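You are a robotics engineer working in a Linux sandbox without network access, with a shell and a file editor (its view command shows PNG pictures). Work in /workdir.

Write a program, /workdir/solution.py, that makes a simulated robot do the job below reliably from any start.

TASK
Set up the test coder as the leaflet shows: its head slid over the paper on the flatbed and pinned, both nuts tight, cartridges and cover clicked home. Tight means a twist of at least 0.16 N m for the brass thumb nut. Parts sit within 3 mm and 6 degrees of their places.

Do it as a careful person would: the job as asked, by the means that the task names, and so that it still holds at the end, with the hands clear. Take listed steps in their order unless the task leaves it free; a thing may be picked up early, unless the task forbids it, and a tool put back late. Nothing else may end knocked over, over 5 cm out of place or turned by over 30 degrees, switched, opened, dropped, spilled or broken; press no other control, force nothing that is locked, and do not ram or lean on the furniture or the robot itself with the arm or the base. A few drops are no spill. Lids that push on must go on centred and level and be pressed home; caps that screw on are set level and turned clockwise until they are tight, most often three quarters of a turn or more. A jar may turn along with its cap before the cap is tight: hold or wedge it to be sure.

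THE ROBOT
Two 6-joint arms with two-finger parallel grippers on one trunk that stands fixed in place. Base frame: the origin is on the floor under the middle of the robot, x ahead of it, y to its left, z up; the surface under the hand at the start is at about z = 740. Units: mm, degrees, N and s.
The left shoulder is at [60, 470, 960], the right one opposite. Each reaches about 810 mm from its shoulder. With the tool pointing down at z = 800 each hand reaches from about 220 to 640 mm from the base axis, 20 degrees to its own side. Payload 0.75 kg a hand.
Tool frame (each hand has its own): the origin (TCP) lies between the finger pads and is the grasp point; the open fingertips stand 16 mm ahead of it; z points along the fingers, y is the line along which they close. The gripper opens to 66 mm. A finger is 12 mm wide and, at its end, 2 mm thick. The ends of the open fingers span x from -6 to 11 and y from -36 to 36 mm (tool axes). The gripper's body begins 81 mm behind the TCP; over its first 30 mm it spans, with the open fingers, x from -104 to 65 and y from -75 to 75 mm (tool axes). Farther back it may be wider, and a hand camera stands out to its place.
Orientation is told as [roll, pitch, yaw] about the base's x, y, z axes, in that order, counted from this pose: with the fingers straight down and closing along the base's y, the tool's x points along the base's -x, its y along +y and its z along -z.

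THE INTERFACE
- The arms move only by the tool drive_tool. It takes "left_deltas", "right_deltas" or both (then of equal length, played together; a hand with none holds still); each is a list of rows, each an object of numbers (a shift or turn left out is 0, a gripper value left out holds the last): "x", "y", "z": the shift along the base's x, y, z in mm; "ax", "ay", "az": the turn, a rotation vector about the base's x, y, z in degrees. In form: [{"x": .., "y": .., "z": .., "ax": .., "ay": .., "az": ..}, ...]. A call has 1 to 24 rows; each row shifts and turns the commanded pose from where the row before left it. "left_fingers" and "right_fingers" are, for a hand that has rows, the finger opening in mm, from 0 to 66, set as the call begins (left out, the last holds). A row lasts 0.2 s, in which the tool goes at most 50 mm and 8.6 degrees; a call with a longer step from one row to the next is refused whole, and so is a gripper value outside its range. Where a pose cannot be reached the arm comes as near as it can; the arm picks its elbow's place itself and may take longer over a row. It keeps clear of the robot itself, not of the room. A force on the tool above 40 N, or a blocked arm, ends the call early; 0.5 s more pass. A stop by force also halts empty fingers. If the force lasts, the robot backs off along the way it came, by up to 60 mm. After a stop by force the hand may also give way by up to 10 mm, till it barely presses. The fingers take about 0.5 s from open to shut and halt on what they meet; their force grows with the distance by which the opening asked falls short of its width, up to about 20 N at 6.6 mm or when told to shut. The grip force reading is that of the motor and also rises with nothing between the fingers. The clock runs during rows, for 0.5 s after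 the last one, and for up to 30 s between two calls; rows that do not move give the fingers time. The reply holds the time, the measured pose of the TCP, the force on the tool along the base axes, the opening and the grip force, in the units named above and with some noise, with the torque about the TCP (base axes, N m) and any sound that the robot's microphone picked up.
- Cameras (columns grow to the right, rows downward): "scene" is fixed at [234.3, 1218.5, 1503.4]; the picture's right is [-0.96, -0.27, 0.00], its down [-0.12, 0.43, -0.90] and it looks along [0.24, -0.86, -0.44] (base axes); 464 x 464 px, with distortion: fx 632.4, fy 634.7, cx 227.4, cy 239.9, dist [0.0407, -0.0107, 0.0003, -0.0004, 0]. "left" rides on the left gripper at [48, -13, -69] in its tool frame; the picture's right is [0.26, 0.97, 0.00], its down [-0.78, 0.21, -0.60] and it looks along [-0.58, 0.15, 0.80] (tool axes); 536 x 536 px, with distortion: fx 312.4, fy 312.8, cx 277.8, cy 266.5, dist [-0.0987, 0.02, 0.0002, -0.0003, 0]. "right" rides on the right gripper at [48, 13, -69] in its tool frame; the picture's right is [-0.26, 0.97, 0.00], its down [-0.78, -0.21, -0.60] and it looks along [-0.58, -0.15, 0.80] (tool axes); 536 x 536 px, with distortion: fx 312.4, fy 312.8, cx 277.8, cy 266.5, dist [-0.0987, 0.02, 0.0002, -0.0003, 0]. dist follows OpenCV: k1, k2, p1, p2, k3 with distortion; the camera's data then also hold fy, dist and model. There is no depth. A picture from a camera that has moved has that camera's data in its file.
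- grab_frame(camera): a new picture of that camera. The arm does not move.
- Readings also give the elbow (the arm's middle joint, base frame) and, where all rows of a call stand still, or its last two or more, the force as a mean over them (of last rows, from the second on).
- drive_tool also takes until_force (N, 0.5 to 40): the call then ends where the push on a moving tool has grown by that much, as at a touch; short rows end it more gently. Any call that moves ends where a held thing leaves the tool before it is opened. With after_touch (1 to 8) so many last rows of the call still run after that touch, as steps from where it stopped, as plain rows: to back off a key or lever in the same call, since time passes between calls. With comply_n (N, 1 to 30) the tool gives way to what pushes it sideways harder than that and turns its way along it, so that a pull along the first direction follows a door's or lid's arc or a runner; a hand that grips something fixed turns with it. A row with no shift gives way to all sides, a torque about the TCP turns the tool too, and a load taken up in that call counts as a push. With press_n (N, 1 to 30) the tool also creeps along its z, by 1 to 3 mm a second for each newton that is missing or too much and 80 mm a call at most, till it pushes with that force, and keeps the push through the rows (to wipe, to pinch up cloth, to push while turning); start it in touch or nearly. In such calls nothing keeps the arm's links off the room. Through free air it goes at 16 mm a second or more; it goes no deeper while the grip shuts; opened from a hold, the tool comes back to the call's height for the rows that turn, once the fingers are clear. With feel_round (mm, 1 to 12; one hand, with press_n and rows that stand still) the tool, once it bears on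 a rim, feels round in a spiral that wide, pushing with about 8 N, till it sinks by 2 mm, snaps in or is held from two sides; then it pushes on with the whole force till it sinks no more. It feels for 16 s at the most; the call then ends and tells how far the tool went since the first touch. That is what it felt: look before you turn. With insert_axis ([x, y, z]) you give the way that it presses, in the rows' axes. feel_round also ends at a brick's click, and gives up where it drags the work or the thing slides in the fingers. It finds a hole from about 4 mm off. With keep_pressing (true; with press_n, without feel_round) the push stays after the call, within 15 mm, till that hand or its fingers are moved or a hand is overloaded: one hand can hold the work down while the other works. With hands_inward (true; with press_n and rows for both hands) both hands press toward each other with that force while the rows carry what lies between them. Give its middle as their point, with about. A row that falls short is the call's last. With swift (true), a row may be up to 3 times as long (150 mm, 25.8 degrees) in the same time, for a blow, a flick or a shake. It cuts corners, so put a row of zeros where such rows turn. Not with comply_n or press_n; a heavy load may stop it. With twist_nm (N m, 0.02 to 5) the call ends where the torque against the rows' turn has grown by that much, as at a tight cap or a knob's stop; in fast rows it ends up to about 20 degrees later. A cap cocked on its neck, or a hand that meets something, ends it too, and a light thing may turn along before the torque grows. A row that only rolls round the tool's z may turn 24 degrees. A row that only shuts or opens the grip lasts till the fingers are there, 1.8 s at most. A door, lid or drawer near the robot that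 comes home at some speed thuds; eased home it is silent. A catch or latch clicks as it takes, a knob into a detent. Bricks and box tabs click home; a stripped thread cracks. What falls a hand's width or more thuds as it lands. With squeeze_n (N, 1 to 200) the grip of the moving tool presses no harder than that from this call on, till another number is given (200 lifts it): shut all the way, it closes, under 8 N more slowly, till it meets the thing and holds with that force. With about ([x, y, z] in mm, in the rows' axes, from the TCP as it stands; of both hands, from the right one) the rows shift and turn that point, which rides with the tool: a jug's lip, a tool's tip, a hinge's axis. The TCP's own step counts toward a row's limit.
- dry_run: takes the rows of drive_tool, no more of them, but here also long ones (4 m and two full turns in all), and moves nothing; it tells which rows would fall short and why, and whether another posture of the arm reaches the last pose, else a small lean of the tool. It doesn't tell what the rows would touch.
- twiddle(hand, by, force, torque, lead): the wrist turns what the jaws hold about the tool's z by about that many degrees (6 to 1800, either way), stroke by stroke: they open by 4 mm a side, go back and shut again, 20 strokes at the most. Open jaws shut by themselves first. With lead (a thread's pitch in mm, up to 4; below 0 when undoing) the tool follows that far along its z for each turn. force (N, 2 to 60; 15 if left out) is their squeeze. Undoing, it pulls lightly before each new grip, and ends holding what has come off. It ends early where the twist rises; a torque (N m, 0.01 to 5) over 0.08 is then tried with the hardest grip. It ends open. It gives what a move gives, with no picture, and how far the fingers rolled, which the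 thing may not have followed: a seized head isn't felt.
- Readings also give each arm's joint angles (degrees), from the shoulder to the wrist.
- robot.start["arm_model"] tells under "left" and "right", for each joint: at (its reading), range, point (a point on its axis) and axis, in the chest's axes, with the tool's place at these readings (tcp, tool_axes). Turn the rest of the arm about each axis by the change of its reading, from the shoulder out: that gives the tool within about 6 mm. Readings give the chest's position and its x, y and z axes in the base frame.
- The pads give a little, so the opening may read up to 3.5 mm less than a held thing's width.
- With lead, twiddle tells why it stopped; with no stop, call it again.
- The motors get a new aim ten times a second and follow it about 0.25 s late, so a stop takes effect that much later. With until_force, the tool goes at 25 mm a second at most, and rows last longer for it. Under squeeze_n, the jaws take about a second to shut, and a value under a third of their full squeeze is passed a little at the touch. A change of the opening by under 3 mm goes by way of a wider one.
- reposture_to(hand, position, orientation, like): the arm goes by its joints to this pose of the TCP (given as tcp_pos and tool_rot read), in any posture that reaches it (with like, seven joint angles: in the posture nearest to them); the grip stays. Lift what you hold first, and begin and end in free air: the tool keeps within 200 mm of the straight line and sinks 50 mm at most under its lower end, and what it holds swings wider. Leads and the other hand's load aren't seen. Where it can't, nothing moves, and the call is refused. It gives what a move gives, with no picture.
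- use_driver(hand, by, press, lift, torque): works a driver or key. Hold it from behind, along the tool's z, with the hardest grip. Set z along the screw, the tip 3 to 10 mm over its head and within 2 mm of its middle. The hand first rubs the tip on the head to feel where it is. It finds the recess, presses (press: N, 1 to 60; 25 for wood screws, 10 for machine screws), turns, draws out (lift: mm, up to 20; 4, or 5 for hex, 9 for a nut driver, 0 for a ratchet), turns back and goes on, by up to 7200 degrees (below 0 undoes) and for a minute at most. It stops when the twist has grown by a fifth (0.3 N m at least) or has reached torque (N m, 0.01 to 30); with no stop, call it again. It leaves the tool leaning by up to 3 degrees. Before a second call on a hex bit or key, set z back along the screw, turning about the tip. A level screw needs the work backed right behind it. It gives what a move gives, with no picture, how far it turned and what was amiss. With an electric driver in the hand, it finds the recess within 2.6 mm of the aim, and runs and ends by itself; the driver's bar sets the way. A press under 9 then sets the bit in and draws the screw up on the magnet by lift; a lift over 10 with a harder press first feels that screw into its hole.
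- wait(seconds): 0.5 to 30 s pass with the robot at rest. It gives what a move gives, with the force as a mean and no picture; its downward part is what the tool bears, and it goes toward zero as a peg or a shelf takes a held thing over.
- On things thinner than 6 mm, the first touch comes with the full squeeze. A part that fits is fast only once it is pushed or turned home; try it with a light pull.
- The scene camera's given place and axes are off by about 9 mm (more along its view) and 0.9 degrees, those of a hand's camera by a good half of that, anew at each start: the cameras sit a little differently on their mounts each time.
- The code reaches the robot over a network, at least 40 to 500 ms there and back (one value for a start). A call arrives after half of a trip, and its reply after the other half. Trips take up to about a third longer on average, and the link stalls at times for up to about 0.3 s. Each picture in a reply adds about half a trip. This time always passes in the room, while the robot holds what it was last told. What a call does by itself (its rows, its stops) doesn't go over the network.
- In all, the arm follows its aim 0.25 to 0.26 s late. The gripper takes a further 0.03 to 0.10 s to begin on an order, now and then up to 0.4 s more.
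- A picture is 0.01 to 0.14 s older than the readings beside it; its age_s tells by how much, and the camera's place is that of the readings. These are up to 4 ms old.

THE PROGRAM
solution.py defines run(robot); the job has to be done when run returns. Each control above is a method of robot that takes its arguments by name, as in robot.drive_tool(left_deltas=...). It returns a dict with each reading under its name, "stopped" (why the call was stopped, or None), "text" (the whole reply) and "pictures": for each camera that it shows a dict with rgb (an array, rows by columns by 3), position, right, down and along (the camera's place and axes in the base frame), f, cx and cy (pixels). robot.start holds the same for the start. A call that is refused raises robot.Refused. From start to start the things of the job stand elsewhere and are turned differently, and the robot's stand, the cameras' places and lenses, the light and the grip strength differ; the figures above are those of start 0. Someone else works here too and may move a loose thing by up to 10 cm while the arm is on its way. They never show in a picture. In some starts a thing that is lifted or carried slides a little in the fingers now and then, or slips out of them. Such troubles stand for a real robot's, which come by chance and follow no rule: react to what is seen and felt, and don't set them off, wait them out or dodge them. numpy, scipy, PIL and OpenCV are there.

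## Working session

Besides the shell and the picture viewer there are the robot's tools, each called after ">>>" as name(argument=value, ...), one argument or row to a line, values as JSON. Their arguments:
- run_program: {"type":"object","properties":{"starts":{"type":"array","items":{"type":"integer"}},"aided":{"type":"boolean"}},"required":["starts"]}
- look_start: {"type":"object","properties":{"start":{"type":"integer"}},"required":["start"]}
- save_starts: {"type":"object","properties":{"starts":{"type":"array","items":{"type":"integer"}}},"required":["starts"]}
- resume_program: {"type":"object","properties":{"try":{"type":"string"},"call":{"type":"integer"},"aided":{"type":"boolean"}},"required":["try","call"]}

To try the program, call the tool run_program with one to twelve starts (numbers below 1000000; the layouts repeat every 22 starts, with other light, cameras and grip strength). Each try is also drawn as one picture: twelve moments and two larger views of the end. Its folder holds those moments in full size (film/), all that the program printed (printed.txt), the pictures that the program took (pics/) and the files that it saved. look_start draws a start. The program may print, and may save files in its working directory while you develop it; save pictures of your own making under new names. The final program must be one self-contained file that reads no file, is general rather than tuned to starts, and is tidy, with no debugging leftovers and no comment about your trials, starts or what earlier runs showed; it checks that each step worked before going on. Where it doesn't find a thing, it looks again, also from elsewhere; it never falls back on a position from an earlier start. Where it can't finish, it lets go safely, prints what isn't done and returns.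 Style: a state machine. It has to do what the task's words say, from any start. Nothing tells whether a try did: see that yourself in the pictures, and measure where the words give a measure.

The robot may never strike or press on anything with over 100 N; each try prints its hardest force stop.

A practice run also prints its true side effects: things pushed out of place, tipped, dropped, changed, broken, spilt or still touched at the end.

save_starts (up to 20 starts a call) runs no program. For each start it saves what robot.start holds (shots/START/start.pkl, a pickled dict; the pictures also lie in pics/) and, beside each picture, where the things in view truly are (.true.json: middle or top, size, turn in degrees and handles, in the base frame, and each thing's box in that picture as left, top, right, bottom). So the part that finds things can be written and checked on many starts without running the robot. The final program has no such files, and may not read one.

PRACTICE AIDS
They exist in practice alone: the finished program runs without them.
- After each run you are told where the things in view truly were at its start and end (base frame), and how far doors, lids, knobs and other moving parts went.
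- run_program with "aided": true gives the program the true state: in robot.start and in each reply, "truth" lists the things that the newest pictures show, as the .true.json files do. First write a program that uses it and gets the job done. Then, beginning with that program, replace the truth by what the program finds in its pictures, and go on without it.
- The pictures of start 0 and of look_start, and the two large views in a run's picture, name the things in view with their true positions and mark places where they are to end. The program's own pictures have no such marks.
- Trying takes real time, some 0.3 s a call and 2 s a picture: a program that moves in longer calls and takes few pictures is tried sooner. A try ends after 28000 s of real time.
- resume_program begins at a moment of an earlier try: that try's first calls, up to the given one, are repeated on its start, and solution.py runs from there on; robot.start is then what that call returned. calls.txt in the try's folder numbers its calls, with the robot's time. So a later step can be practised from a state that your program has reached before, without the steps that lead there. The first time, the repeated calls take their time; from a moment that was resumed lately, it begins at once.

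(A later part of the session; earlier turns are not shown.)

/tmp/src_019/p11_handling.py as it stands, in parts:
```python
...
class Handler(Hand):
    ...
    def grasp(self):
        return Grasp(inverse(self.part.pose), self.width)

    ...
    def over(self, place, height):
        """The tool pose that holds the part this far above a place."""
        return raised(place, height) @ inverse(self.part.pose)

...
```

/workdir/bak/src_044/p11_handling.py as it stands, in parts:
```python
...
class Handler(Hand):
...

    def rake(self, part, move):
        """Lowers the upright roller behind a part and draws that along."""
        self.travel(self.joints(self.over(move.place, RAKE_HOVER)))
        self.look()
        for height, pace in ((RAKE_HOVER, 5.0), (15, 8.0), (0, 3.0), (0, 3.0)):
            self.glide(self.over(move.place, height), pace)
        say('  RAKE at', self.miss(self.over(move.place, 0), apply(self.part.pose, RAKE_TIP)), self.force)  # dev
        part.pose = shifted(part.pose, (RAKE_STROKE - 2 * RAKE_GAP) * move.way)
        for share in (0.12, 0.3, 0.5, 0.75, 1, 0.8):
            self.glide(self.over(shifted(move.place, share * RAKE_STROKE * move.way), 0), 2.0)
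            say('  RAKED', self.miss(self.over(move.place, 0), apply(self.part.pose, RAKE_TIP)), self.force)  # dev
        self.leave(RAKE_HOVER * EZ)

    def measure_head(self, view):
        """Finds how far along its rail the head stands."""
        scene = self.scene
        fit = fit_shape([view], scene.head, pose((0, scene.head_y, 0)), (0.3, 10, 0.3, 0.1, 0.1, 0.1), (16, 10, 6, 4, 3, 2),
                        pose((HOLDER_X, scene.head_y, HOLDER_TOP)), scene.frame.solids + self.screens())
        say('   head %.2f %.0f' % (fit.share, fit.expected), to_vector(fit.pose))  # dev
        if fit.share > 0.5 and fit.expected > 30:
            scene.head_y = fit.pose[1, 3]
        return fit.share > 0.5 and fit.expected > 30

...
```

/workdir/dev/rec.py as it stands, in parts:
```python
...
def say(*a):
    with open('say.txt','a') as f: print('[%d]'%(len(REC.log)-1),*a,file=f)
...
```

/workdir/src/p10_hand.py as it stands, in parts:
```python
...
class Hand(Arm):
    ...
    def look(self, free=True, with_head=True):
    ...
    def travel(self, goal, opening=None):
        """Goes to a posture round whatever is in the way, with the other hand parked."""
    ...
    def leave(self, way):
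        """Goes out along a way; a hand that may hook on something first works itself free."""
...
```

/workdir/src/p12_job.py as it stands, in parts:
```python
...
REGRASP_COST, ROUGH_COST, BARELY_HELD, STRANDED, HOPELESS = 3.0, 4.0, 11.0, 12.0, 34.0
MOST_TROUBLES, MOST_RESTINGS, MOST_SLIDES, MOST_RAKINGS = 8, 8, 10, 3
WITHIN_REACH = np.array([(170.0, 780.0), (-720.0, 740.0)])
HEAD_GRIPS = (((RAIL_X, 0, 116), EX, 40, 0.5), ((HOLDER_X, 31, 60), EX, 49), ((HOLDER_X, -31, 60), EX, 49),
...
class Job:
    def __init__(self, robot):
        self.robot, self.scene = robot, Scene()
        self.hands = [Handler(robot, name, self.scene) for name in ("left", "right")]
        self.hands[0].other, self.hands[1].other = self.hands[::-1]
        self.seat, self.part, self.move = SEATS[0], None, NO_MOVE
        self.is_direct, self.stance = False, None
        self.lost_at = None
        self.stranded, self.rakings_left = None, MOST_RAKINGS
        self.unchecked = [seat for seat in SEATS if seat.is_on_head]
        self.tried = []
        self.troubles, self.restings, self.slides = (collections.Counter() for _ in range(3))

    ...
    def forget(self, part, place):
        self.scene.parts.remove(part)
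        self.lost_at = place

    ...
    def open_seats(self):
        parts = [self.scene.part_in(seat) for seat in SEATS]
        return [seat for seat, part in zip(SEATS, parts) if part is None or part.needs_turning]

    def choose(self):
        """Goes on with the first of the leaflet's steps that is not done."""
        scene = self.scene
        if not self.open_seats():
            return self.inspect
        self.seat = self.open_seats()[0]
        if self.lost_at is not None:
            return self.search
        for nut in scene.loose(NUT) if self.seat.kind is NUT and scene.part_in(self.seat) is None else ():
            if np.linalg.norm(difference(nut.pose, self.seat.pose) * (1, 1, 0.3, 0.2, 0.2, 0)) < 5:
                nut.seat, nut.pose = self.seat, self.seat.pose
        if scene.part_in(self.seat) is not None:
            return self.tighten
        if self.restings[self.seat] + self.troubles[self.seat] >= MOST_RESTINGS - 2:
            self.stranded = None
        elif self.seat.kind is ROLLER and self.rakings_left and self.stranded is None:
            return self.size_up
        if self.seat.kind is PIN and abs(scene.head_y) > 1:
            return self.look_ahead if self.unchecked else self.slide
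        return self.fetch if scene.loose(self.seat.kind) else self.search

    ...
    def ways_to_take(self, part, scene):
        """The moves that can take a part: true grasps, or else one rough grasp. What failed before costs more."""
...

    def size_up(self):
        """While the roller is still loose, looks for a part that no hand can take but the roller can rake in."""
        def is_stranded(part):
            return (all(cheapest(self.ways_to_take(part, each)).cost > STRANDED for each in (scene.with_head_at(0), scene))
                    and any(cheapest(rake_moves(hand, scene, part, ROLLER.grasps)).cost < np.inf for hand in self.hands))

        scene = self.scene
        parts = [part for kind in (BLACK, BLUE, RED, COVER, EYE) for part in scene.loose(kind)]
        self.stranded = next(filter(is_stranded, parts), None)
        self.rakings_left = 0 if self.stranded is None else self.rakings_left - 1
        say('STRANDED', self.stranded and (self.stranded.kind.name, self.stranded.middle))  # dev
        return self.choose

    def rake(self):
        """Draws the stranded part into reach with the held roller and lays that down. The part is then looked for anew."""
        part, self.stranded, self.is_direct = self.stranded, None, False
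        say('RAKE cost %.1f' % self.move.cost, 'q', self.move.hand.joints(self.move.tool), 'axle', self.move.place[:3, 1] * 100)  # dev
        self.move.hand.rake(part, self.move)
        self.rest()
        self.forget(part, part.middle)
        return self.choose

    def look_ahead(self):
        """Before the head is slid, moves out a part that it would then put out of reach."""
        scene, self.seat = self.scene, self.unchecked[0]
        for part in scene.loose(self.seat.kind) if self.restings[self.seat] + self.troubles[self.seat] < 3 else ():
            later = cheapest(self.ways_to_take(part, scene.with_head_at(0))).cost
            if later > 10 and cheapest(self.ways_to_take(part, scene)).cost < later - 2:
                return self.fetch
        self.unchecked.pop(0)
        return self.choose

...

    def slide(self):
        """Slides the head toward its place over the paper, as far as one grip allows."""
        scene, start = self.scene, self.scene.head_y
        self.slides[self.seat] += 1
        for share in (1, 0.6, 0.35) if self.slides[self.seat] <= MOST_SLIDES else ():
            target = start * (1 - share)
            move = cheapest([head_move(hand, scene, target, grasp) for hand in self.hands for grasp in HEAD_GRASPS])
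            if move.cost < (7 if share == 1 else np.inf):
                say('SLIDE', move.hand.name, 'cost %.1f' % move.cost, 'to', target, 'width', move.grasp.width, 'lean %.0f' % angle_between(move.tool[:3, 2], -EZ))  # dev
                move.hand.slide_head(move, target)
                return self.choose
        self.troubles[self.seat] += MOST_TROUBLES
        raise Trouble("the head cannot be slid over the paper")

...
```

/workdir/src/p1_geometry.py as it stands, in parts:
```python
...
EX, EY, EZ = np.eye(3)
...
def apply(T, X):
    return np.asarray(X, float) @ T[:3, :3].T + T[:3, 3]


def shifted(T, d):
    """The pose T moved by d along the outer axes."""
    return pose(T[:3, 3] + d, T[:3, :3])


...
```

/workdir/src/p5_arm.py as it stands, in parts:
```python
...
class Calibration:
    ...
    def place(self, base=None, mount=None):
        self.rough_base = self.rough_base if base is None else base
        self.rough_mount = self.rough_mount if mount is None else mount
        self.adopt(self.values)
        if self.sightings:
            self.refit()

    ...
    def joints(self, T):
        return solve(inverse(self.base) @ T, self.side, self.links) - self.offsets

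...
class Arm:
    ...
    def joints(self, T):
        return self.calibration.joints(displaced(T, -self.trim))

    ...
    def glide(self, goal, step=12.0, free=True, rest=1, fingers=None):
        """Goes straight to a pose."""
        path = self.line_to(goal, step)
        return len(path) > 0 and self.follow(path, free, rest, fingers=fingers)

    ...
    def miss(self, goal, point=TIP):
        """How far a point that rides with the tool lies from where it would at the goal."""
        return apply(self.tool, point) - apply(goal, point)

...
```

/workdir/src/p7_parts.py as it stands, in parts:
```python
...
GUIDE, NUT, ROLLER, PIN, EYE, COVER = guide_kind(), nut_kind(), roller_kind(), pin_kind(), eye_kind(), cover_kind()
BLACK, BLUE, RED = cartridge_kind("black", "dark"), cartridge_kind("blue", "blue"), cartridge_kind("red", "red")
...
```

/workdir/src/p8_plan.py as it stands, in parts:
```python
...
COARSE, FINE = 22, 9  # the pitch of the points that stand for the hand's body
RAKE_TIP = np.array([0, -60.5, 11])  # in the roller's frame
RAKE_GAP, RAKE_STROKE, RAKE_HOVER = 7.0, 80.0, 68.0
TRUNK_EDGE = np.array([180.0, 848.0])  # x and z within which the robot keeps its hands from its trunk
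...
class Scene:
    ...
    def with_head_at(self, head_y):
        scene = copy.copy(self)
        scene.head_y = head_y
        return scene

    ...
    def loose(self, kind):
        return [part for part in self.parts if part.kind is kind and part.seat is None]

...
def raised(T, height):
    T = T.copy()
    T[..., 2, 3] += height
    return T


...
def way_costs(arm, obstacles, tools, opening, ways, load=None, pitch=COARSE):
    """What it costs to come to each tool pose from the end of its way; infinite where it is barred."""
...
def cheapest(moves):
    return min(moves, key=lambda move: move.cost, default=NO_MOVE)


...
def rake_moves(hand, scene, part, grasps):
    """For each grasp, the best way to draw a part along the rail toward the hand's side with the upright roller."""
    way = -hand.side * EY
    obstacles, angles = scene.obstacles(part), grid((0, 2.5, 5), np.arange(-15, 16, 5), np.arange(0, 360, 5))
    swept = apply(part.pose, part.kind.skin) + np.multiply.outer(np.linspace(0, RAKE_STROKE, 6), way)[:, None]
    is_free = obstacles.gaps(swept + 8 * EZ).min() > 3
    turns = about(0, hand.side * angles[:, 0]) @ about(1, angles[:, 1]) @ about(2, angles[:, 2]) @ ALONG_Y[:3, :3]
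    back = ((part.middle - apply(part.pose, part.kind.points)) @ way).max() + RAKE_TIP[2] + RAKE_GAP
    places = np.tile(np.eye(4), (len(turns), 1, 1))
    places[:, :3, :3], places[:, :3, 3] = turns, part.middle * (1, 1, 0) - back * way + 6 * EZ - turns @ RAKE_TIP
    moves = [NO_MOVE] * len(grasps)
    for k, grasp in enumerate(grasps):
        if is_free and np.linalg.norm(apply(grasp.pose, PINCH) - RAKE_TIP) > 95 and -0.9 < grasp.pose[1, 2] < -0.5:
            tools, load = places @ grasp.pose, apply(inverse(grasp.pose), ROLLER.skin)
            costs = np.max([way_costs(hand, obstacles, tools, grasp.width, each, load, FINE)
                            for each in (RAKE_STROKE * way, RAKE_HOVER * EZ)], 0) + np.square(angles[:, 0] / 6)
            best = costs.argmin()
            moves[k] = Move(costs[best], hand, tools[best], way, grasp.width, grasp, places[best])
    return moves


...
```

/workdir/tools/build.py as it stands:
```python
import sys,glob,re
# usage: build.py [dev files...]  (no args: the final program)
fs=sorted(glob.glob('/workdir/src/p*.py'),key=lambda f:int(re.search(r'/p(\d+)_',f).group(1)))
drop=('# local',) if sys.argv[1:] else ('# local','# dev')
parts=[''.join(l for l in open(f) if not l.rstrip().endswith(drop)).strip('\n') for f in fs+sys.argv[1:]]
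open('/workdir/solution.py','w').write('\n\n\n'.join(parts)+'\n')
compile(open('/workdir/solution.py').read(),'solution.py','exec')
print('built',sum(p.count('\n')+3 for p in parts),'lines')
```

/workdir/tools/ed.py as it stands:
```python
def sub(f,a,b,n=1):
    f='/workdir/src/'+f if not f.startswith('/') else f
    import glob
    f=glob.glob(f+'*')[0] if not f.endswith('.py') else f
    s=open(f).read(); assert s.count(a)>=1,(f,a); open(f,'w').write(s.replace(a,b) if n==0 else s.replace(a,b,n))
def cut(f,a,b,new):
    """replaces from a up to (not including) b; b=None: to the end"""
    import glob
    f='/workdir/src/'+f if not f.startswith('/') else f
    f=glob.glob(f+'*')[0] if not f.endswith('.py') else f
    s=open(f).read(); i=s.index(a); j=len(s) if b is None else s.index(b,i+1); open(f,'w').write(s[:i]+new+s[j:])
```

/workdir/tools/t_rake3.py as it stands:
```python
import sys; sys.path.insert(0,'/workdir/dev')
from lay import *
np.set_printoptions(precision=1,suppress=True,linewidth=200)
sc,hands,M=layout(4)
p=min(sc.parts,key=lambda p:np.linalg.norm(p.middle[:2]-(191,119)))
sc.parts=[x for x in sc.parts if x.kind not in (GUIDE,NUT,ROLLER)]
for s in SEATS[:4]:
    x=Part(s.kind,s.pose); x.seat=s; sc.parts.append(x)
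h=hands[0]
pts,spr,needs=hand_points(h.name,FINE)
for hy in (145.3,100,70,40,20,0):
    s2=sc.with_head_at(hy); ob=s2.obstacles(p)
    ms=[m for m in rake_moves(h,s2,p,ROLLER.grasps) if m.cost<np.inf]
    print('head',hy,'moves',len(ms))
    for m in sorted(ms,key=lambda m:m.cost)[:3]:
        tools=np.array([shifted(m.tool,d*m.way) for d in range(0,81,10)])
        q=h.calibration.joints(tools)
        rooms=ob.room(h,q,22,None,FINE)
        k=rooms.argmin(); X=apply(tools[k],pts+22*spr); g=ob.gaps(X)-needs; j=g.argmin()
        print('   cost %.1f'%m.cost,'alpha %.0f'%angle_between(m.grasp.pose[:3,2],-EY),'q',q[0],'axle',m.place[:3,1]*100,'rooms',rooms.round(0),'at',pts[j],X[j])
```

```bash
cd /workdir; PYTHONPATH=tools python3 - <<'EOF'
from ed import *
sub('p8_plan.py', 'RAKE_GAP, RAKE_STROKE, RAKE_HOVER = 7.0, 80.0, 68.0', 'RAKE_GAP, RAKE_STROKE, RAKE_HOVER, RAKE_SAG = 7.0, 80.0, 68.0, 3.0')
sub('p8_plan.py', '''way_costs(hand, obstacles, tools, grasp.width, each, load, FINE)''', '''way_costs(hand, obstacles, raised(tools, -RAKE_SAG), grasp.width, each, load, FINE)''')
cut('p11_handling.py', '    def rake(self, part, move):', '    def measure_head', '''    def rake(self, part, move):
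        """Lowers the upright roller behind a part and draws that along, as far as the hand goes freely."""
        def drawn():
            return self.miss(self.over(move.place, 0), apply(self.part.pose, RAKE_TIP)) @ move.way

        self.travel(self.joints(self.over(move.place, RAKE_HOVER)))
        self.look()
        descent = [(0, height, pace) for height, pace in ((RAKE_HOVER, 5.0), (15, 8.0), (0, 3.0), (0, 3.0))]
        stroke = [(share * RAKE_STROKE, 0, 2.0) for share in (0.12, 0.3, 0.5, 0.75, 1)]
        for length, height, pace in descent + stroke:
            self.glide(self.over(shifted(move.place, length * move.way), height), pace)
            say('  RAKED', length, height, self.miss(self.over(move.place, 0), apply(self.part.pose, RAKE_TIP)), self.force)  # dev
            if self.reply["stopped"] or length > 0 and drawn() < length - RAKE_GAP:
                break
        back = np.clip(drawn(), 0, 2 * RAKE_GAP)
        part.pose = shifted(part.pose, max(drawn() - back, 0) * move.way)
        self.glide(shifted(self.tool, -back * move.way), 2.0, free=False)
        self.leave(RAKE_HOVER * EZ)

''')
sub('p12_job.py', '''WITHIN_REACH =''', '''HEAD_ASIDE = 45.0  # where the head leaves room for raking, well short of its place
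WITHIN_REACH =''')
sub('p12_job.py', 'self.stranded, self.rakings_left = None, MOST_RAKINGS', 'self.stranded, self.raked, self.rakings_left = None, None, MOST_RAKINGS')
sub('p12_job.py', '''        self.seat = self.open_seats()[0]
        if self.lost_at''', '''        self.seat = self.open_seats()[0]
        if self.raked is not None:
            self.forget(self.raked, self.raked.middle)
            self.raked = None
        if self.lost_at''')
cut('p12_job.py', '    def size_up(self):', '    def look_ahead', '''    def size_up(self):
        """While the roller is still loose, looks for a part that no hand can take but the roller can rake in."""
        def raking_cost(part, setting):
            return min(cheapest(rake_moves(hand, setting, part, ROLLER.grasps)).cost for hand in self.hands)

        def is_stranded(part):
            return (all(cheapest(self.ways_to_take(part, each)).cost > STRANDED for each in (scene.with_head_at(0), scene))
                    and any(raking_cost(part, each) < np.inf for each in (cleared, scene)))

        scene, cleared = self.scene, self.scene.with_head_at(HEAD_ASIDE)
        parts = [part for kind in (BLACK, BLUE, RED, COVER, EYE) for part in scene.loose(kind)]
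        stranded = next(filter(is_stranded, parts), None)
        say('STRANDED', stranded and (stranded.kind.name, stranded.middle))  # dev
        if stranded is not None and scene.head_y > HEAD_ASIDE + 5:
            if raking_cost(stranded, cleared) < raking_cost(stranded, scene) - 1:
                return self.make_way
        self.stranded, self.rakings_left = stranded, 0 if stranded is None else self.rakings_left - 1
        return self.choose

    def make_way(self):
        """Shifts the head out of the raking hand's way."""
        return self.slide(HEAD_ASIDE)

    def rake(self):
        """Draws the stranded part into reach with the held roller. Once that is laid down, the part is looked for anew."""
        self.raked, self.stranded, self.is_direct = self.stranded, None, False
        say('RAKE cost %.1f' % self.move.cost, 'q', self.move.hand.joints(self.move.tool), 'axle', self.move.place[:3, 1] * 100)  # dev
        self.move.hand.rake(self.raked, self.move)
        return self.rest

''')
sub('p12_job.py', '''    def slide(self):
        """Slides the head toward its place over the paper, as far as one grip allows."""''', '''    def slide(self, end=0.0):
        """Slides the head toward its place over the paper, or another end, as far as one grip allows."""''')
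sub('p12_job.py', 'target = start * (1 - share)', 'target = start + share * (end - start)')
EOF
python3 tools/build.py dev/rec.py; head -3 dev/data.py; sed -i 's/for hy in (145.3,100,70,40,20,0)/for hy in (145.3,55,45,35)/; s/\[:3\]:$/[:6]:/' tools/t_rake3.py; python3 tools/t_rake3.py | cut -c1-175
```

```text
built 2928 lines
import os; os.environ['OPENBLAS_NUM_THREADS']='1'
import sys,glob,pickle,re,time; sys.path[:0]=['/workdir/src','/workdir/dev','/workdir/tools']
for f in sorted(glob.glob('/workdir/src/p*.py'),key=lambda f:int(re.search(r'/p(\d+)_',f).group(1)))[-1:]: exec('from %s import *'%os.path.basename(f)[:-3])
head 145.3 moves 5
   cost 6.3 alpha 52 q [  40.9   65.3   33.6  -15.1   32.  -151.9] axle [ 8.7  8.7 99.2] rooms [7. 7. 6. 6. 6. 6. 6. 6. 6.] at [-21.8  24.1 -38. ] [137.8 130.1 128.9]
   cost 6.9 alpha 45 q [  41.7   65.1   32.2  -15.2   37.  -153. ] axle [-0.   8.7 99.6] rooms [6. 6. 5. 3. 3. 3. 3. 3. 3.] at [-18.   21.4 -28. ] [138.9 167.5 126.4]
   cost 7.1 alpha 52 q [  40.9   66.3   31.7  -14.6   32.9 -152.4] axle [ 8.7  8.7 99.2] rooms [7. 7. 6. 6. 6. 6. 6. 6. 6.] at [-21.8  24.1 -38. ] [139.6 109.2 128.8]
   cost 7.3 alpha 38 q [  41.5   64.1   32.9  -10.7   39.6 -162.1] axle [-8.7  8.7 99.2] rooms [6. 3. 2. 2. 2. 2. 2. 2. 2.] at [-14.8  17.7 -19. ] [138.3 119.9 122.2]
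   cost 7.9 alpha 45 q [ 45.4  64.8  34.3 -35.4  38.6  51.7] axle [-8.7  8.7 99.2] rooms [2. 2. 2. 2. 2. 2. 2. 3. 3.] at [ 50.9  -5.2 -70.2] [ 89.8 117.7 125.5]
head 55 moves 15
   cost 4.5 alpha 38 q [ 39.5  61.3  39.    5.2  33.7 -15.5] axle [-17.4   4.3  98.4] rooms [3. 7. 7. 7. 7. 5. 5. 5. 5.] at [  5.6 -17.7 -19. ] [133.6  91.4 126.4]
   cost 4.7 alpha 30 q [ 40.7  59.2  42.5  -1.   34.1 -10.4] axle [-25.9   8.4  96.2] rooms [2. 2. 2. 2. 2. 2. 2. 2. 2.] at [  1.3 -14.  -10. ] [133.8  90.  120.9]
   cost 5.0 alpha 30 q [ 39.9  60.4  39.8   4.2  36.3 -19.4] axle [-25.9   8.4  96.2] rooms [2. 3. 3. 3. 3. 3. 3. 3. 3.] at [  1.3 -14.  -10. ] [134.3  90.6 120.9]
   cost 5.0 alpha 38 q [ 37.7  60.6  41.   16.1  32.4 -28.7] axle [-17.4   8.6  98.1] rooms [7. 7. 7. 5. 3. 2. 2. 3. 5.] at [ 57.2  -6.9 -65.4] [112.3 227.2 121.8]
   cost 5.0 alpha 38 q [ 38.6  59.   45.2  10.3  28.5 160.6] axle [-17.4   8.6  98.1] rooms [4. 4. 4. 4. 4. 4. 4. 4. 4.] at [ -86.3  -21.  -102.9] [ 94.5 228.5 123.3]
   cost 5.1 alpha 45 q [ 37.4  61.4  41.   23.5  30.1 -41.5] axle [-17.4  -0.   98.5] rooms [ 4.  4.  4.  4. -1. -2. -2. -2.  2.] at [ 57.2  -6.9 -65.4] [119.1 223.8 117.4]
head 45 moves 16
   cost 4.3 alpha 38 q [ 39.5  61.3  39.    5.2  33.7 -15.5] axle [-17.4   4.3  98.4] rooms [7. 7. 7. 7. 7. 5. 5. 5. 5.] at [ 57.2  -6.9 -65.4] [105.4 218.4 124.1]
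   cost 4.5 alpha 30 q [ 44.2  60.4  40.9 -22.   36.7  26.7] axle [-25.9   8.4  96.2] rooms [4. 4. 4. 4. 4. 4. 4. 4. 4.] at [  1.3 -14.  -10. ] [138.1  81.9 122.7]
   cost 4.5 alpha 30 q [ 42.4  59.8  41.6 -11.9  34.5   8.6] axle [-25.9   8.4  96.2] rooms [4. 4. 4. 4. 4. 4. 4. 4. 4.] at [ 14. -14. -10.] [130.6  90.8 113.3]
   cost 4.7 alpha 38 q [ 39.5  62.   37.4   5.1  34.6 -15.3] axle [-17.4   4.3  98.4] rooms [8. 8. 8. 8. 7. 6. 5. 5. 6.] at [ 57.2  -6.9 -65.4] [106.7 216.9 124.4]
   cost 4.8 alpha 38 q [  43.8   61.2   40.6  -22.4   34.1 -153.4] axle [-17.4   4.3  98.4] rooms [3. 5. 5. 5. 5. 5. 5. 5. 5.] at [ -4.6  17.7 -19. ] [134.3  80.9 124.6]
   cost 5.0 alpha 38 q [ 38.6  59.   45.2  10.3  28.5 160.6] axle [-17.4   8.6  98.1] rooms [4. 4. 4. 4. 4. 4. 4. 4. 4.] at [ -86.3  -21.  -102.9] [ 94.5 228.5 123.3]
head 35 moves 16
   cost 4.3 alpha 38 q [ 39.5  61.3  39.    5.2  33.7 -15.5] axle [-17.4   4.3  98.4] rooms [7. 7. 7. 7. 7. 5. 5. 5. 5.] at [ 57.2  -6.9 -65.4] [105.4 218.4 124.1]
   cost 4.5 alpha 30 q [ 44.2  60.4  40.9 -22.   36.7  26.7] axle [-25.9   8.4  96.2] rooms [4. 4. 4. 4. 4. 4. 4. 4. 4.] at [ 14. -14. -10.] [130.5 136.6 113.6]
   cost 4.5 alpha 30 q [ 42.4  59.8  41.6 -11.9  34.5   8.6] axle [-25.9   8.4  96.2] rooms [4. 4. 4. 4. 4. 4. 4. 4. 4.] at [ 14. -14. -10.] [130.6  90.8 113.3]
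   cost 4.5 alpha 38 q [  43.8   61.9   39.1  -22.    34.8 -153.9] axle [-17.4   4.3  98.4] rooms [6. 6. 6. 6. 6. 6. 6. 6. 6.] at [-14.8  17.7 -19. ] [130.1  93.6 117.4]
   cost 4.7 alpha 38 q [  45.2   61.6   40.5  -31.5   36.3 -135.3] axle [-17.4   8.6  98.1] rooms [6. 6. 6. 6. 6. 6. 6. 6. 6.] at [-21.8 -24.1 -38. ] [134.3 228.9 124. ]
   cost 4.7 alpha 38 q [ 42.7  62.   37.9 -15.2  34.3  15.6] axle [-17.4   4.3  98.4] rooms [8. 8. 8. 8. 8. 8. 8. 5. 5.] at [ 57.2  -6.9 -65.4] [ 92.6 218.6 122.7]
```

>>> run_program(
  starts=[1038,2006,2028,2050,2072,2094,2116,2138],
  aided=true,
)

```text
start 1038: the program ran to its end; ended at 1281 s after 623 calls; force stops 0; side effects: none; picture: runs/046_start1038/film.png
truly, at the start (base frame, mm): paper guide middle [325.0, -268.0, 748.0], turned 82.0 degrees; paper guide middle [409.0, -325.0, 748.0], turned 59.0 degrees; hold-down roller middle [512.0, -350.0, 760.0], turned -90.0 degrees; lock pin middle [642.0, -364.0, 750.0], turned -85.0 degrees; photo eye middle [695.0, -438.0, 764.0], turned 158.0 degrees; brass thumb nut middle [382.0, -532.0, 748.0], turned 44.0 degrees; brass thumb nut middle [391.0, -383.0, 748.0], turned 36.0 degrees; print cartridge middle [641.0, 19.0, 770.0], turned 82.0 degrees; print cartridge middle [378.0, 245.0, 770.0], turned 151.0 degrees; print cartridge middle [498.0, 328.0, 770.0], turned -130.0 degrees; head cover middle [542.0, 201.0, 765.0], turned -9.0 degrees; coder head middle [524.0, 47.0, 807.0], slid to 0.0 (shut 0.0, open 215.0)
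truly, at the end (base frame, mm): paper guide middle [411.0, -39.0, 770.0], turned 90.0 degrees; paper guide middle [412.0, -160.0, 770.0], turned 90.0 degrees; hold-down roller middle [353.0, -99.0, 773.0], turned 90.0 degrees; lock pin middle [564.0, -100.0, 858.0], turned 89.0 degrees; photo eye middle [484.0, -43.0, 806.0], turned -81.0 degrees; brass thumb nut middle [395.0, -161.0, 786.0], turned -139.0 degrees; brass thumb nut middle [395.0, -39.0, 786.0], turned 141.0 degrees; head cover middle [484.0, -100.0, 833.0], turned 90.0 degrees
truly, parts that move: coder head slides from 0 (shut) to 215 (open) mm: 0 at the start, 0 to 145.5 on the way, 145.2 at the end
The coder is set up.
calls 624 pics 131 real 1736 cpu 190

start 2006: the program ran to its end; ended at 1371 s after 617 calls; force stops 0; side effects: none; picture: runs/046_start2006/film.png
truly, at the start (base frame, mm): paper guide middle [325.0, -268.0, 748.0], turned 82.0 degrees; paper guide middle [409.0, -325.0, 748.0], turned 59.0 degrees; hold-down roller middle [512.0, -350.0, 760.0], turned -90.0 degrees; lock pin middle [642.0, -364.0, 750.0], turned -85.0 degrees; photo eye middle [695.0, -438.0, 764.0], turned 158.0 degrees; brass thumb nut middle [382.0, -532.0, 748.0], turned 44.0 degrees; brass thumb nut middle [391.0, -383.0, 748.0], turned 36.0 degrees; print cartridge middle [641.0, 19.0, 770.0], turned 82.0 degrees; print cartridge middle [378.0, 245.0, 770.0], turned 151.0 degrees; print cartridge middle [498.0, 328.0, 770.0], turned -130.0 degrees; head cover middle [542.0, 201.0, 765.0], turned -9.0 degrees; coder head middle [524.0, 47.0, 807.0], slid to 0.0 (shut 0.0, open 215.0)
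truly, at the end (base frame, mm): paper guide middle [411.0, -38.0, 770.0], turned -90.0 degrees; paper guide middle [410.0, -161.0, 770.0], turned 90.0 degrees; hold-down roller middle [353.0, -100.0, 773.0], turned 90.0 degrees; lock pin middle [564.0, -100.0, 858.0], turned 105.0 degrees; photo eye middle [484.0, -44.0, 806.0], turned -129.0 degrees; brass thumb nut middle [395.0, -161.0, 786.0], turned 23.0 degrees; brass thumb nut middle [395.0, -39.0, 786.0], turned -62.0 degrees; head cover middle [484.0, -100.0, 833.0], turned 90.0 degrees
truly, parts that move: coder head slides from 0 (shut) to 215 (open) mm: 0 at the start, 0 to 145.6 on the way, 145.3 at the end
The coder is set up.
calls 618 pics 127 real 1779 cpu 195

start 2028: the program ran to its end; ended at 1525 s after 641 calls; force stops 0; side effects: none; picture: runs/046_start2028/film.png
truly, at the start (base frame, mm): paper guide middle [325.0, -268.0, 748.0], turned 82.0 degrees; paper guide middle [409.0, -325.0, 748.0], turned 59.0 degrees; hold-down roller middle [512.0, -350.0, 760.0], turned -90.0 degrees; lock pin middle [642.0, -364.0, 750.0], turned -85.0 degrees; photo eye middle [695.0, -438.0, 764.0], turned 158.0 degrees; brass thumb nut middle [382.0, -532.0, 748.0], turned 44.0 degrees; brass thumb nut middle [391.0, -383.0, 748.0], turned 36.0 degrees; print cartridge middle [641.0, 19.0, 770.0], turned 82.0 degrees; print cartridge middle [378.0, 245.0, 770.0], turned 151.0 degrees; print cartridge middle [498.0, 328.0, 770.0], turned -130.0 degrees; head cover middle [542.0, 201.0, 765.0], turned -9.0 degrees; coder head middle [524.0, 47.0, 807.0], slid to 0.0 (shut 0.0, open 215.0)
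truly, at the end (base frame, mm): paper guide middle [412.0, -38.0, 770.0], turned 90.0 degrees; paper guide middle [411.0, -161.0, 770.0], turned -90.0 degrees; hold-down roller middle [354.0, -100.0, 773.0], turned 90.0 degrees; photo eye middle [484.0, -43.0, 806.0], turned -80.0 degrees; brass thumb nut middle [395.0, -39.0, 786.0], turned -33.0 degrees; brass thumb nut middle [395.0, -161.0, 786.0], turned 99.0 degrees; head cover middle [484.0, -100.0, 833.0], turned 90.0 degrees
truly, parts that move: coder head slides from 0 (shut) to 215 (open) mm: 0 at the start, 0 to 145.3 on the way, 144.9 at the end
The coder is set up.
calls 642 pics 137 real 2004 cpu 218

start 2050: the program ran to its end; ended at 1403 s after 624 calls; force stops 0; side effects: none; picture: runs/046_start2050/film.png
truly, at the start (base frame, mm): paper guide middle [325.0, -268.0, 748.0], turned 82.0 degrees; paper guide middle [409.0, -325.0, 748.0], turned 59.0 degrees; hold-down roller middle [512.0, -350.0, 760.0], turned -90.0 degrees; lock pin middle [642.0, -364.0, 750.0], turned -85.0 degrees; photo eye middle [695.0, -438.0, 764.0], turned 158.0 degrees; brass thumb nut middle [382.0, -532.0, 748.0], turned 44.0 degrees; brass thumb nut middle [391.0, -383.0, 748.0], turned 36.0 degrees; print cartridge middle [641.0, 19.0, 770.0], turned 82.0 degrees; print cartridge middle [378.0, 245.0, 770.0], turned 151.0 degrees; print cartridge middle [498.0, 328.0, 770.0], turned -130.0 degrees; head cover middle [542.0, 201.0, 765.0], turned -9.0 degrees; coder head middle [524.0, 47.0, 807.0], slid to 0.0 (shut 0.0, open 215.0)
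truly, at the end (base frame, mm): paper guide middle [410.0, -162.0, 770.0], turned -90.0 degrees; paper guide middle [411.0, -39.0, 770.0], turned -90.0 degrees; hold-down roller middle [353.0, -100.0, 773.0], turned -90.0 degrees; lock pin middle [564.0, -100.0, 858.0], turned 91.0 degrees; photo eye middle [484.0, -44.0, 806.0], turned -64.0 degrees; brass thumb nut middle [395.0, -161.0, 786.0], turned -27.0 degrees; brass thumb nut middle [395.0, -39.0, 786.0], turned 105.0 degrees; head cover middle [484.0, -100.0, 833.0], turned 90.0 degrees
truly, parts that move: coder head slides from 0 (shut) to 215 (open) mm: 0 at the start, 0 to 145.6 on the way, 145.2 at the end
The coder is set up.
calls 625 pics 128 real 1931 cpu 203

start 2072: the program ran to its end; ended at 1252 s after 593 calls; force stops 0; side effects: none; picture: runs/046_start2072/film.png
truly, at the start (base frame, mm): paper guide middle [325.0, -268.0, 748.0], turned 82.0 degrees; paper guide middle [409.0, -325.0, 748.0], turned 59.0 degrees; hold-down roller middle [512.0, -350.0, 760.0], turned -90.0 degrees; lock pin middle [642.0, -364.0, 750.0], turned -85.0 degrees; photo eye middle [695.0, -438.0, 764.0], turned 158.0 degrees; brass thumb nut middle [382.0, -532.0, 748.0], turned 44.0 degrees; brass thumb nut middle [391.0, -383.0, 748.0], turned 36.0 degrees; print cartridge middle [641.0, 19.0, 770.0], turned 82.0 degrees; print cartridge middle [378.0, 245.0, 770.0], turned 151.0 degrees; print cartridge middle [498.0, 328.0, 770.0], turned -130.0 degrees; head cover middle [542.0, 201.0, 765.0], turned -9.0 degrees; coder head middle [524.0, 47.0, 807.0], slid to 0.0 (shut 0.0, open 215.0)
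truly, at the end (base frame, mm): paper guide middle [411.0, -40.0, 770.0], turned 90.0 degrees; paper guide middle [410.0, -161.0, 770.0], turned 90.0 degrees; hold-down roller middle [353.0, -99.0, 773.0], turned -90.0 degrees; lock pin middle [563.0, -100.0, 858.0], turned 90.0 degrees; photo eye middle [484.0, -43.0, 806.0], turned -131.0 degrees; brass thumb nut middle [395.0, -161.0, 786.0], turned -21.0 degrees; brass thumb nut middle [395.0, -39.0, 786.0], turned 164.0 degrees; head cover middle [484.0, -100.0, 833.0], turned 90.0 degrees
truly, parts that move: coder head slides from 0 (shut) to 215 (open) mm: 0 at the start, 0 to 145.3 on the way, 145.2 at the end
The coder is set up.
calls 594 pics 126 real 1698 cpu 190

start 2094: the program ran to its end; ended at 1217 s after 439 calls; force stops 0; side effects: none; picture: runs/046_start2094/film.png
truly, at the start (base frame, mm): paper guide middle [325.0, -268.0, 748.0], turned 82.0 degrees; paper guide middle [409.0, -325.0, 748.0], turned 59.0 degrees; hold-down roller middle [512.0, -350.0, 760.0], turned -90.0 degrees; lock pin middle [642.0, -364.0, 750.0], turned -85.0 degrees; photo eye middle [695.0, -438.0, 764.0], turned 158.0 degrees; brass thumb nut middle [382.0, -532.0, 748.0], turned 44.0 degrees; brass thumb nut middle [391.0, -383.0, 748.0], turned 36.0 degrees; print cartridge middle [641.0, 19.0, 770.0], turned 82.0 degrees; print cartridge middle [378.0, 245.0, 770.0], turned 151.0 degrees; print cartridge middle [498.0, 328.0, 770.0], turned -130.0 degrees; head cover middle [542.0, 201.0, 765.0], turned -9.0 degrees; coder head middle [524.0, 47.0, 807.0], slid to 0.0 (shut 0.0, open 215.0)
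truly, at the end (base frame, mm): paper guide middle [412.0, -38.0, 770.0], turned -90.0 degrees; paper guide middle [411.0, -161.0, 770.0], turned 90.0 degrees; hold-down roller middle [392.0, 28.0, 773.0], turned 28.0 degrees; lock pin middle [642.0, -364.0, 750.0], turned -85.0 degrees; photo eye middle [695.0, -438.0, 764.0], turned 158.0 degrees; brass thumb nut middle [395.0, -161.0, 786.0], turned -5.0 degrees; brass thumb nut middle [395.0, -39.0, 786.0], turned -136.0 degrees; print cartridge middle [655.0, 83.0, 770.0], turned 49.0 degrees; print cartridge middle [378.0, 245.0, 770.0], turned 151.0 degrees; print cartridge middle [498.0, 328.0, 770.0], turned -130.0 degrees; head cover middle [542.0, 201.0, 765.0], turned -9.0 degrees
truly, parts that move: coder head slides from 0 (shut) to 215 (open) mm: 0 at the start, 0 to 101.4 on the way, 100.2 at the end
Giving up: the roller cannot be taken where it seems to lie
Not done: roller, lock pin, black cartridge, blue cartridge, red cartridge, cover, photo eye, head over the paper
calls 440 pics 107 real 1731 cpu 299

start 2116: the program ran to its end; ended at 1430 s after 638 calls; force stops 0; side effects: none; picture: runs/046_start2116/film.png
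truly, at the start (base frame, mm): paper guide middle [325.0, -268.0, 748.0], turned 82.0 degrees; paper guide middle [409.0, -324.0, 748.0], turned 59.0 degrees; hold-down roller middle [512.0, -350.0, 760.0], turned -90.0 degrees; lock pin middle [642.0, -364.0, 750.0], turned -85.0 degrees; photo eye middle [695.0, -437.0, 764.0], turned 158.0 degrees; brass thumb nut middle [382.0, -532.0, 748.0], turned 44.0 degrees; brass thumb nut middle [391.0, -382.0, 748.0], turned 36.0 degrees; print cartridge middle [641.0, 19.0, 770.0], turned 82.0 degrees; print cartridge middle [378.0, 245.0, 770.0], turned 151.0 degrees; print cartridge middle [498.0, 328.0, 770.0], turned -130.0 degrees; head cover middle [542.0, 201.0, 765.0], turned -9.0 degrees; coder head middle [524.0, 47.0, 807.0], slid to 0.0 (shut 0.0, open 215.0)
truly, at the end (base frame, mm): paper guide middle [411.0, -161.0, 770.0], turned -89.0 degrees; paper guide middle [411.0, -39.0, 770.0], turned 90.0 degrees; hold-down roller middle [353.0, -100.0, 773.0], turned 90.0 degrees; lock pin middle [563.0, -100.0, 858.0], turned 30.0 degrees; photo eye middle [484.0, -43.0, 806.0], turned -127.0 degrees; brass thumb nut middle [395.0, -161.0, 786.0], turned -29.0 degrees; brass thumb nut middle [395.0, -39.0, 786.0], turned -153.0 degrees; head cover middle [484.0, -100.0, 833.0], turned 90.0 degrees
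truly, parts that move: coder head slides from 0 (shut) to 215 (open) mm: 0 at the start, 0 to 145.4 on the way, 145.2 at the end
The coder is set up.
calls 639 pics 137 real 1952 cpu 205

start 2138: the program ran to its end; ended at 1390 s after 638 calls; force stops 0; side effects: none; picture: runs/046_start2138/film.png
truly, at the start (base frame, mm): paper guide middle [325.0, -268.0, 748.0], turned 82.0 degrees; paper guide middle [409.0, -325.0, 748.0], turned 59.0 degrees; hold-down roller middle [512.0, -350.0, 760.0], turned -90.0 degrees; lock pin middle [642.0, -364.0, 750.0], turned -85.0 degrees; photo eye middle [695.0, -438.0, 764.0], turned 158.0 degrees; brass thumb nut middle [382.0, -532.0, 748.0], turned 44.0 degrees; brass thumb nut middle [391.0, -383.0, 748.0], turned 36.0 degrees; print cartridge middle [641.0, 19.0, 770.0], turned 82.0 degrees; print cartridge middle [378.0, 245.0, 770.0], turned 151.0 degrees; print cartridge middle [498.0, 328.0, 770.0], turned -130.0 degrees; head cover middle [542.0, 201.0, 765.0], turned -9.0 degrees; coder head middle [524.0, 47.0, 807.0], slid to 0.0 (shut 0.0, open 215.0)
truly, at the end (base frame, mm): paper guide middle [412.0, -38.0, 770.0], turned 90.0 degrees; paper guide middle [411.0, -161.0, 770.0], turned -91.0 degrees; hold-down roller middle [354.0, -99.0, 773.0], turned -90.0 degrees; lock pin middle [564.0, -100.0, 858.0], turned 105.0 degrees; photo eye middle [484.0, -44.0, 806.0], turned -131.0 degrees; brass thumb nut middle [395.0, -39.0, 786.0], turned -11.0 degrees; brass thumb nut middle [395.0, -161.0, 786.0], turned 99.0 degrees; head cover middle [484.0, -100.0, 833.0], turned 90.0 degrees
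truly, parts that move: coder head slides from 0 (shut) to 215 (open) mm: 0 at the start, 0 to 146.1 on the way, 145.4 at the end
The coder is set up.
calls 639 pics 134 real 1874 cpu 221
```

```bash
cd /workdir; cp bak/final_044.py solution.py; for d in runs/046_*; do echo "== $d"; grep -E "RAKE cost|RAKED 0 0|RAKED 80|TROUBLE|found|SLIDE|FETCH (roller|black)|CRASH|thud" $d/say.txt | cut -c1-118 | awk '!/RAKED 0 0/ || (++n%2==0)'; done
```

```text
== runs/046_start1038
[253] SLIDE left cost 1.1 to 45.0 width 29 lean 23
[264] FETCH roller right cost 13.9 0.2 staged width 22 lean 8 [  61.5 -250.2   20. ] 
[281] FETCH roller left cost 11.8 6.4 direct width 22 lean 45 [-82.7 133.6  33.9] 
[292] RAKE cost 5.5 q [  43.    63.6   37.5  -21.6   31.8 -155.7] axle [-8.7  4.3 99.5]
[299]   RAKED 0 0 [-2.1  0.9 -3.5] [ 5.5 -4.6 -1.4]
[304]   RAKED 80.0 0 [ 1.6 79.5 -0.8] [ 9.6 -8.7 -5.9]
[318] found [('black cartridge', array([204.9, 186. ,  29.9]), np.float64(0.999999528618863))]
[318] FETCH roller right cost 1.5 0.8 direct width 22 lean 8 [-57.  132.   33.9] 
[374] SLIDE right cost 1.0 to 0.0 width 49 lean 8
[413] FETCH black cartridge left cost 15.4 5.4 rough width 20.0 lean 40 [204.9 186.   29.9] [-11.9 -10.9 -39.    5.8  
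[430] FETCH black cartridge right cost 1.0 0.1 direct width 20 lean 7 [-77.  138.2  53. ] 
== runs/046_start2006
[264] SLIDE left cost 1.1 to 45.0 width 29 lean 23
[279] FETCH roller right cost 13.9 0.2 staged width 22 lean 8 [  61.5 -250.2   20. ] 
[297] FETCH roller left cost 11.8 5.7 direct width 22 lean 38 [-56.3 130.1  33.9] 
[309] RAKE cost 6.1 q [  43.3   65.8   34.7  -28.4   31.1 -144.5] axle [ 0.   4.4 99.9]
[317]   RAKED 0 0 [ 1.6 -0.7 -1.5] [  9.7 -11.2  -3.6]
[322]   RAKED 80.0 0 [-0.3 79.4  0.3] [ 8.9 -7.9 -5.1]
[336] found [('black cartridge', array([196.7, 188.2,  30. ]), np.float64(0.999999885548723))]
[336] FETCH roller right cost 1.5 0.8 direct width 22 lean 8 [-56.1 131.7  33.9] 
[369] SLIDE right cost 1.0 to 0.0 width 49 lean 8
[403] FETCH black cartridge left cost 15.7 5.7 rough width 20.0 lean 32 [196.7 188.2  30. ] [-0.3 19.9 25.3 -3.1  2.9 
[426] FETCH black cartridge right cost 1.0 0.1 direct width 40 lean 7 [-77.7 136.4  52.9] 
== runs/046_start2028
[255] SLIDE left cost 1.0 to 45.0 width 29 lean 23
[269] FETCH roller right cost 13.9 0.2 staged width 22 lean 8 [  61.5 -250.2   20. ] 
[285] FETCH roller left cost 11.8 6.4 direct width 22 lean 45 [-80.4 134.9  33.9] 
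[296] RAKE cost 5.4 q [  42.9   63.7   37.2  -21.6   32.2 -155.6] axle [-8.7  4.3 99.5]
[303]   RAKED 0 0 [-1.1  1.3 -4.5] [ 5.6 -6.7 -4.3]
[308]   RAKED 80.0 0 [-0.3 79.3  0.4] [ 9.2 -8.7 -5.3]
[324] found [('black cartridge', array([196.1, 186.7,  29.9]), np.float64(0.9999992137454592))]
[324] FETCH roller right cost 1.5 0.8 direct width 22 lean 8 [-56.3 130.6  33.9] 
[367] SLIDE right cost 1.0 to 0.0 width 49 lean 8
[401] FETCH black cartridge left cost 15.2 5.2 rough width 20.0 lean 31 [196.1 186.7  29.9] [-1.9 15.  27.9 -2.4  0.5 
[422] FETCH black cartridge right cost 1.0 0.1 direct width 40 lean 7 [-75.6 136.6  53. ] 
[426] TROUBLE the black cartridge is not where it was
[445] found late [('black cartridge', array([-76.9, 142.3,  52.8]), np.float64(0.999994652939293))]
[445] FETCH black cartridge right cost 1.2 0.2 direct width 40 lean 8 [-76.9 142.3  52.8] 
== runs/046_start2050
[259] SLIDE left cost 1.0 to 45.0 width 29 lean 23
[274] FETCH roller right cost 13.9 0.2 staged width 22 lean 8 [  61.5 -250.2   20. ] 
[291] FETCH roller left cost 11.8 6.4 direct width 22 lean 45 [-81.  131.5  33.9] 
[302] RAKE cost 5.4 q [  42.9   63.7   37.1  -21.3   32.2 -155.9] axle [-8.7  4.3 99.5]
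[309]   RAKED 0 0 [-1.9  1.3 -6.2] [ 12.4 -11.5  -3.4]
[314]   RAKED 80.0 0 [ 0.9 79.9  1.9] [10.4 -8.9 -4.4]
[329] found [('black cartridge', array([201.9, 189.4,  30. ]), np.float64(0.9999998284908875))]
[329] FETCH roller right cost 1.5 0.8 direct width 22 lean 8 [-56.  131.   33.9] 
[370] SLIDE right cost 1.0 to 0.0 width 49 lean 8
[405] FETCH black cartridge left cost 14.7 4.7 rough width 20.0 lean 39 [201.9 189.4  30. ] [-14.  -14.7 -36.2   5.1  
[422] FETCH black cartridge right cost 1.0 0.1 direct width 40 lean 7 [-75.9 136.8  53. ] 
== runs/046_start2072
[257] SLIDE left cost 1.1 to 45.0 width 29 lean 23
[268] FETCH roller right cost 13.9 0.2 staged width 22 lean 8 [  61.5 -250.2   20. ] 
[285] FETCH roller left cost 11.8 5.7 direct width 22 lean 38 [-81.7 133.4  33.9] 
[296] RAKE cost 6.1 q [  43.2   65.8   34.6  -28.3   31.2 -144.7] axle [ 0.   4.4 99.9]
[303]   RAKED 0 0 [-0.4 -0.5 -0.5] [ 2.6 -2.3 -4.2]
[308]   RAKED 80.0 0 [-0.5 79.4  0.9] [ 8.4 -8.7 -6.4]
[321] found [('black cartridge', array([196.8, 190.2,  30. ]), np.float64(0.9999994919541281))]
[321] FETCH roller right cost 1.5 0.8 direct width 22 lean 8 [-82.7 134.3  33.9] 
[350] SLIDE right cost 1.0 to 0.0 width 49 lean 8
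[385] FETCH black cartridge left cost 15.4 5.4 rough width 20.0 lean 30 [196.8 190.2  30. ] [-5.4 15.7 26.2 -2.6  1.8 
[403] FETCH black cartridge right cost 1.0 0.1 direct width 40 lean 7 [-77.4 139.1  53. ] 
== runs/046_start2094
[262] SLIDE left cost 1.1 to 45.0 width 29 lean 23
[277] FETCH roller right cost 13.9 0.2 staged width 22 lean 8 [  61.5 -250.2   20. ] 
[294] FETCH roller left cost 11.8 5.7 direct width 22 lean 38 [-82.3 131.9  33.9] 
[297] TROUBLE the roller is not where it was
[314] found late [('roller', array([-50.6, 194.4,  33.8]), np.float64(0.9999998135341297))]
[314] FETCH roller left cost 11.8 6.4 direct width 22 lean 45 [-50.6 194.4  33.8] 
[326] RAKE cost 5.4 q [  43.    64.    36.8  -21.4   32.3 -155.9] axle [-8.7  4.3 99.5]
[334]   RAKED 0 0 [-0.8  0.7 -2.7] [ 3.2 -2.4 -2.1]
[339]   RAKED 80.0 0 [-0.5 80.5 -0.5] [ 9.2 -9.1 -4.8]
[353] found [('black cartridge', array([205.9, 183.2,  29.9]), np.float64(0.9999995589247477))]
[353] FETCH roller right cost 1.5 0.8 direct width 22 lean 8 [-57.4 133.6  33.9] 
[357] TROUBLE the roller is not where it was
[397] found [('roller', array([108.6, 257.5,  11. ]), np.float64(0.9999999999974588))]
[397] FETCH roller left cost 26.0 4.0 rough width 22.0 lean 4 [108.6 257.5  11. ] [15.   4.  -2.   8.9  1.  38.5  0.1 
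[399] TROUBLE the roller is not where it was
[427] found [('roller', array([106.4, 266. ,  11. ]), np.float64(0.999999999931171))]
[427] FETCH roller left cost 38.5 16.5 rough width 22.0 lean 8 [106.4 266.   11. ] [-1.8  6.6  3.6 10.6  3.2 38.3 -0.5
[430] TROUBLE the roller is not where it was
[436] found [('roller', array([  8.8, 236.5,  11. ]), np.float64(0.9999999977230971))]
[436] TROUBLE the roller cannot be taken where it seems to lie
== runs/046_start2116
[263] SLIDE left cost 1.0 to 45.0 width 29 lean 23
[274] FETCH roller right cost 13.8 0.2 staged width 22 lean 8 [  61.5 -250.2   20. ] 
[290] FETCH roller left cost 11.7 6.4 direct width 22 lean 45 [-77.1 136.3  33.9] 
[301] RAKE cost 5.4 q [  42.9   63.7   37.3  -21.5   32.1 -155.7] axle [-8.7  4.3 99.5]
[308]   RAKED 0 0 [-0.6 -0.5  0.8] [-3.8  1.3  0.5]
[313]   RAKED 80.0 0 [ 0.3 79.1  0.4] [ 8.2 -7.6 -5.6]
[326] found [('black cartridge', array([205. , 184.2,  29.9]), np.float64(0.999999802728816))]
[326] FETCH roller right cost 1.6 0.8 direct width 22 lean 8 [-77.2 135.4  33.9] 
[366] SLIDE right cost 1.0 to 0.0 width 49 lean 8
[379] TROUBLE the lock pin is not where it was
[386] found [('lock pin', array([ 207.8, -357.5,    9.9]), np.float64(-7.178429820292354e-05))]
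[430] FETCH black cartridge left cost 15.1 5.1 rough width 20.0 lean 41 [205.  184.2  29.9] [ -6.3 -10.8 -40.1   6.2  
[445] FETCH black cartridge right cost 1.0 0.1 direct width 20 lean 8 [-71.2 140.2  52.9] 
== runs/046_start2138
[264] SLIDE left cost 1.0 to 45.0 width 29 lean 23
[279] FETCH roller right cost 13.9 0.2 staged width 22 lean 8 [  61.5 -250.2   20. ] 
[295] FETCH roller left cost 11.8 6.4 direct width 22 lean 45 [-81.3 133.4  33.9] 
[307] RAKE cost 5.5 q [  42.9   63.4   38.1  -21.9   31.6 -155.4] axle [-8.7  4.3 99.5]
[314]   RAKED 0 0 [0.1 1.  0.7] [-6.5  6.4  0.7]
[319]   RAKED 80.0 0 [ 0.5 79.1  0. ] [ 9.6 -9.1 -5. ]
[332] found [('black cartridge', array([206.2, 198.6,   9.8]), np.float64(0.0003901463425283302))]
[332] FETCH roller left cost 9.4 5.7 direct width 22 lean 38 [-81.1 133.5  33.9] 
[342] RAKE cost 3.7 q [ 31.6  59.2  47.3  32.5  28.1 136.3] axle [  0.  -0. 100.]
[349]   RAKED 0 0 [-0.3  0.6 -0.7] [-1.1  1.1 -2.2]
[354]   RAKED 80.0 0 [-0.7 79.4  0.2] [10.8 -5.4 -5.2]
[367] found [('black cartridge', array([207.2, 261.3,   9.8]), np.float64(0.00016461033999423075))]
[367] FETCH roller right cost 1.5 0.8 direct width 22 lean 8 [-81.7 133.2  33.9] 
[391] SLIDE right cost 1.0 to 0.0 width 49 lean 8
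[425] FETCH black cartridge left cost 15.4 5.4 rough width 40.0 lean 45 [207.2 261.3   9.8] [22.  -2.  44.7  1.4  4.  
[443] FETCH black cartridge right cost 6.9 3.4 direct width 40 lean 45 [-23.  190.5  32.8] 
[446] FETCH black cartridge right cost 6.8 3.4 direct width 40 lean 45 [-15.4 191.5  32.9] 
```

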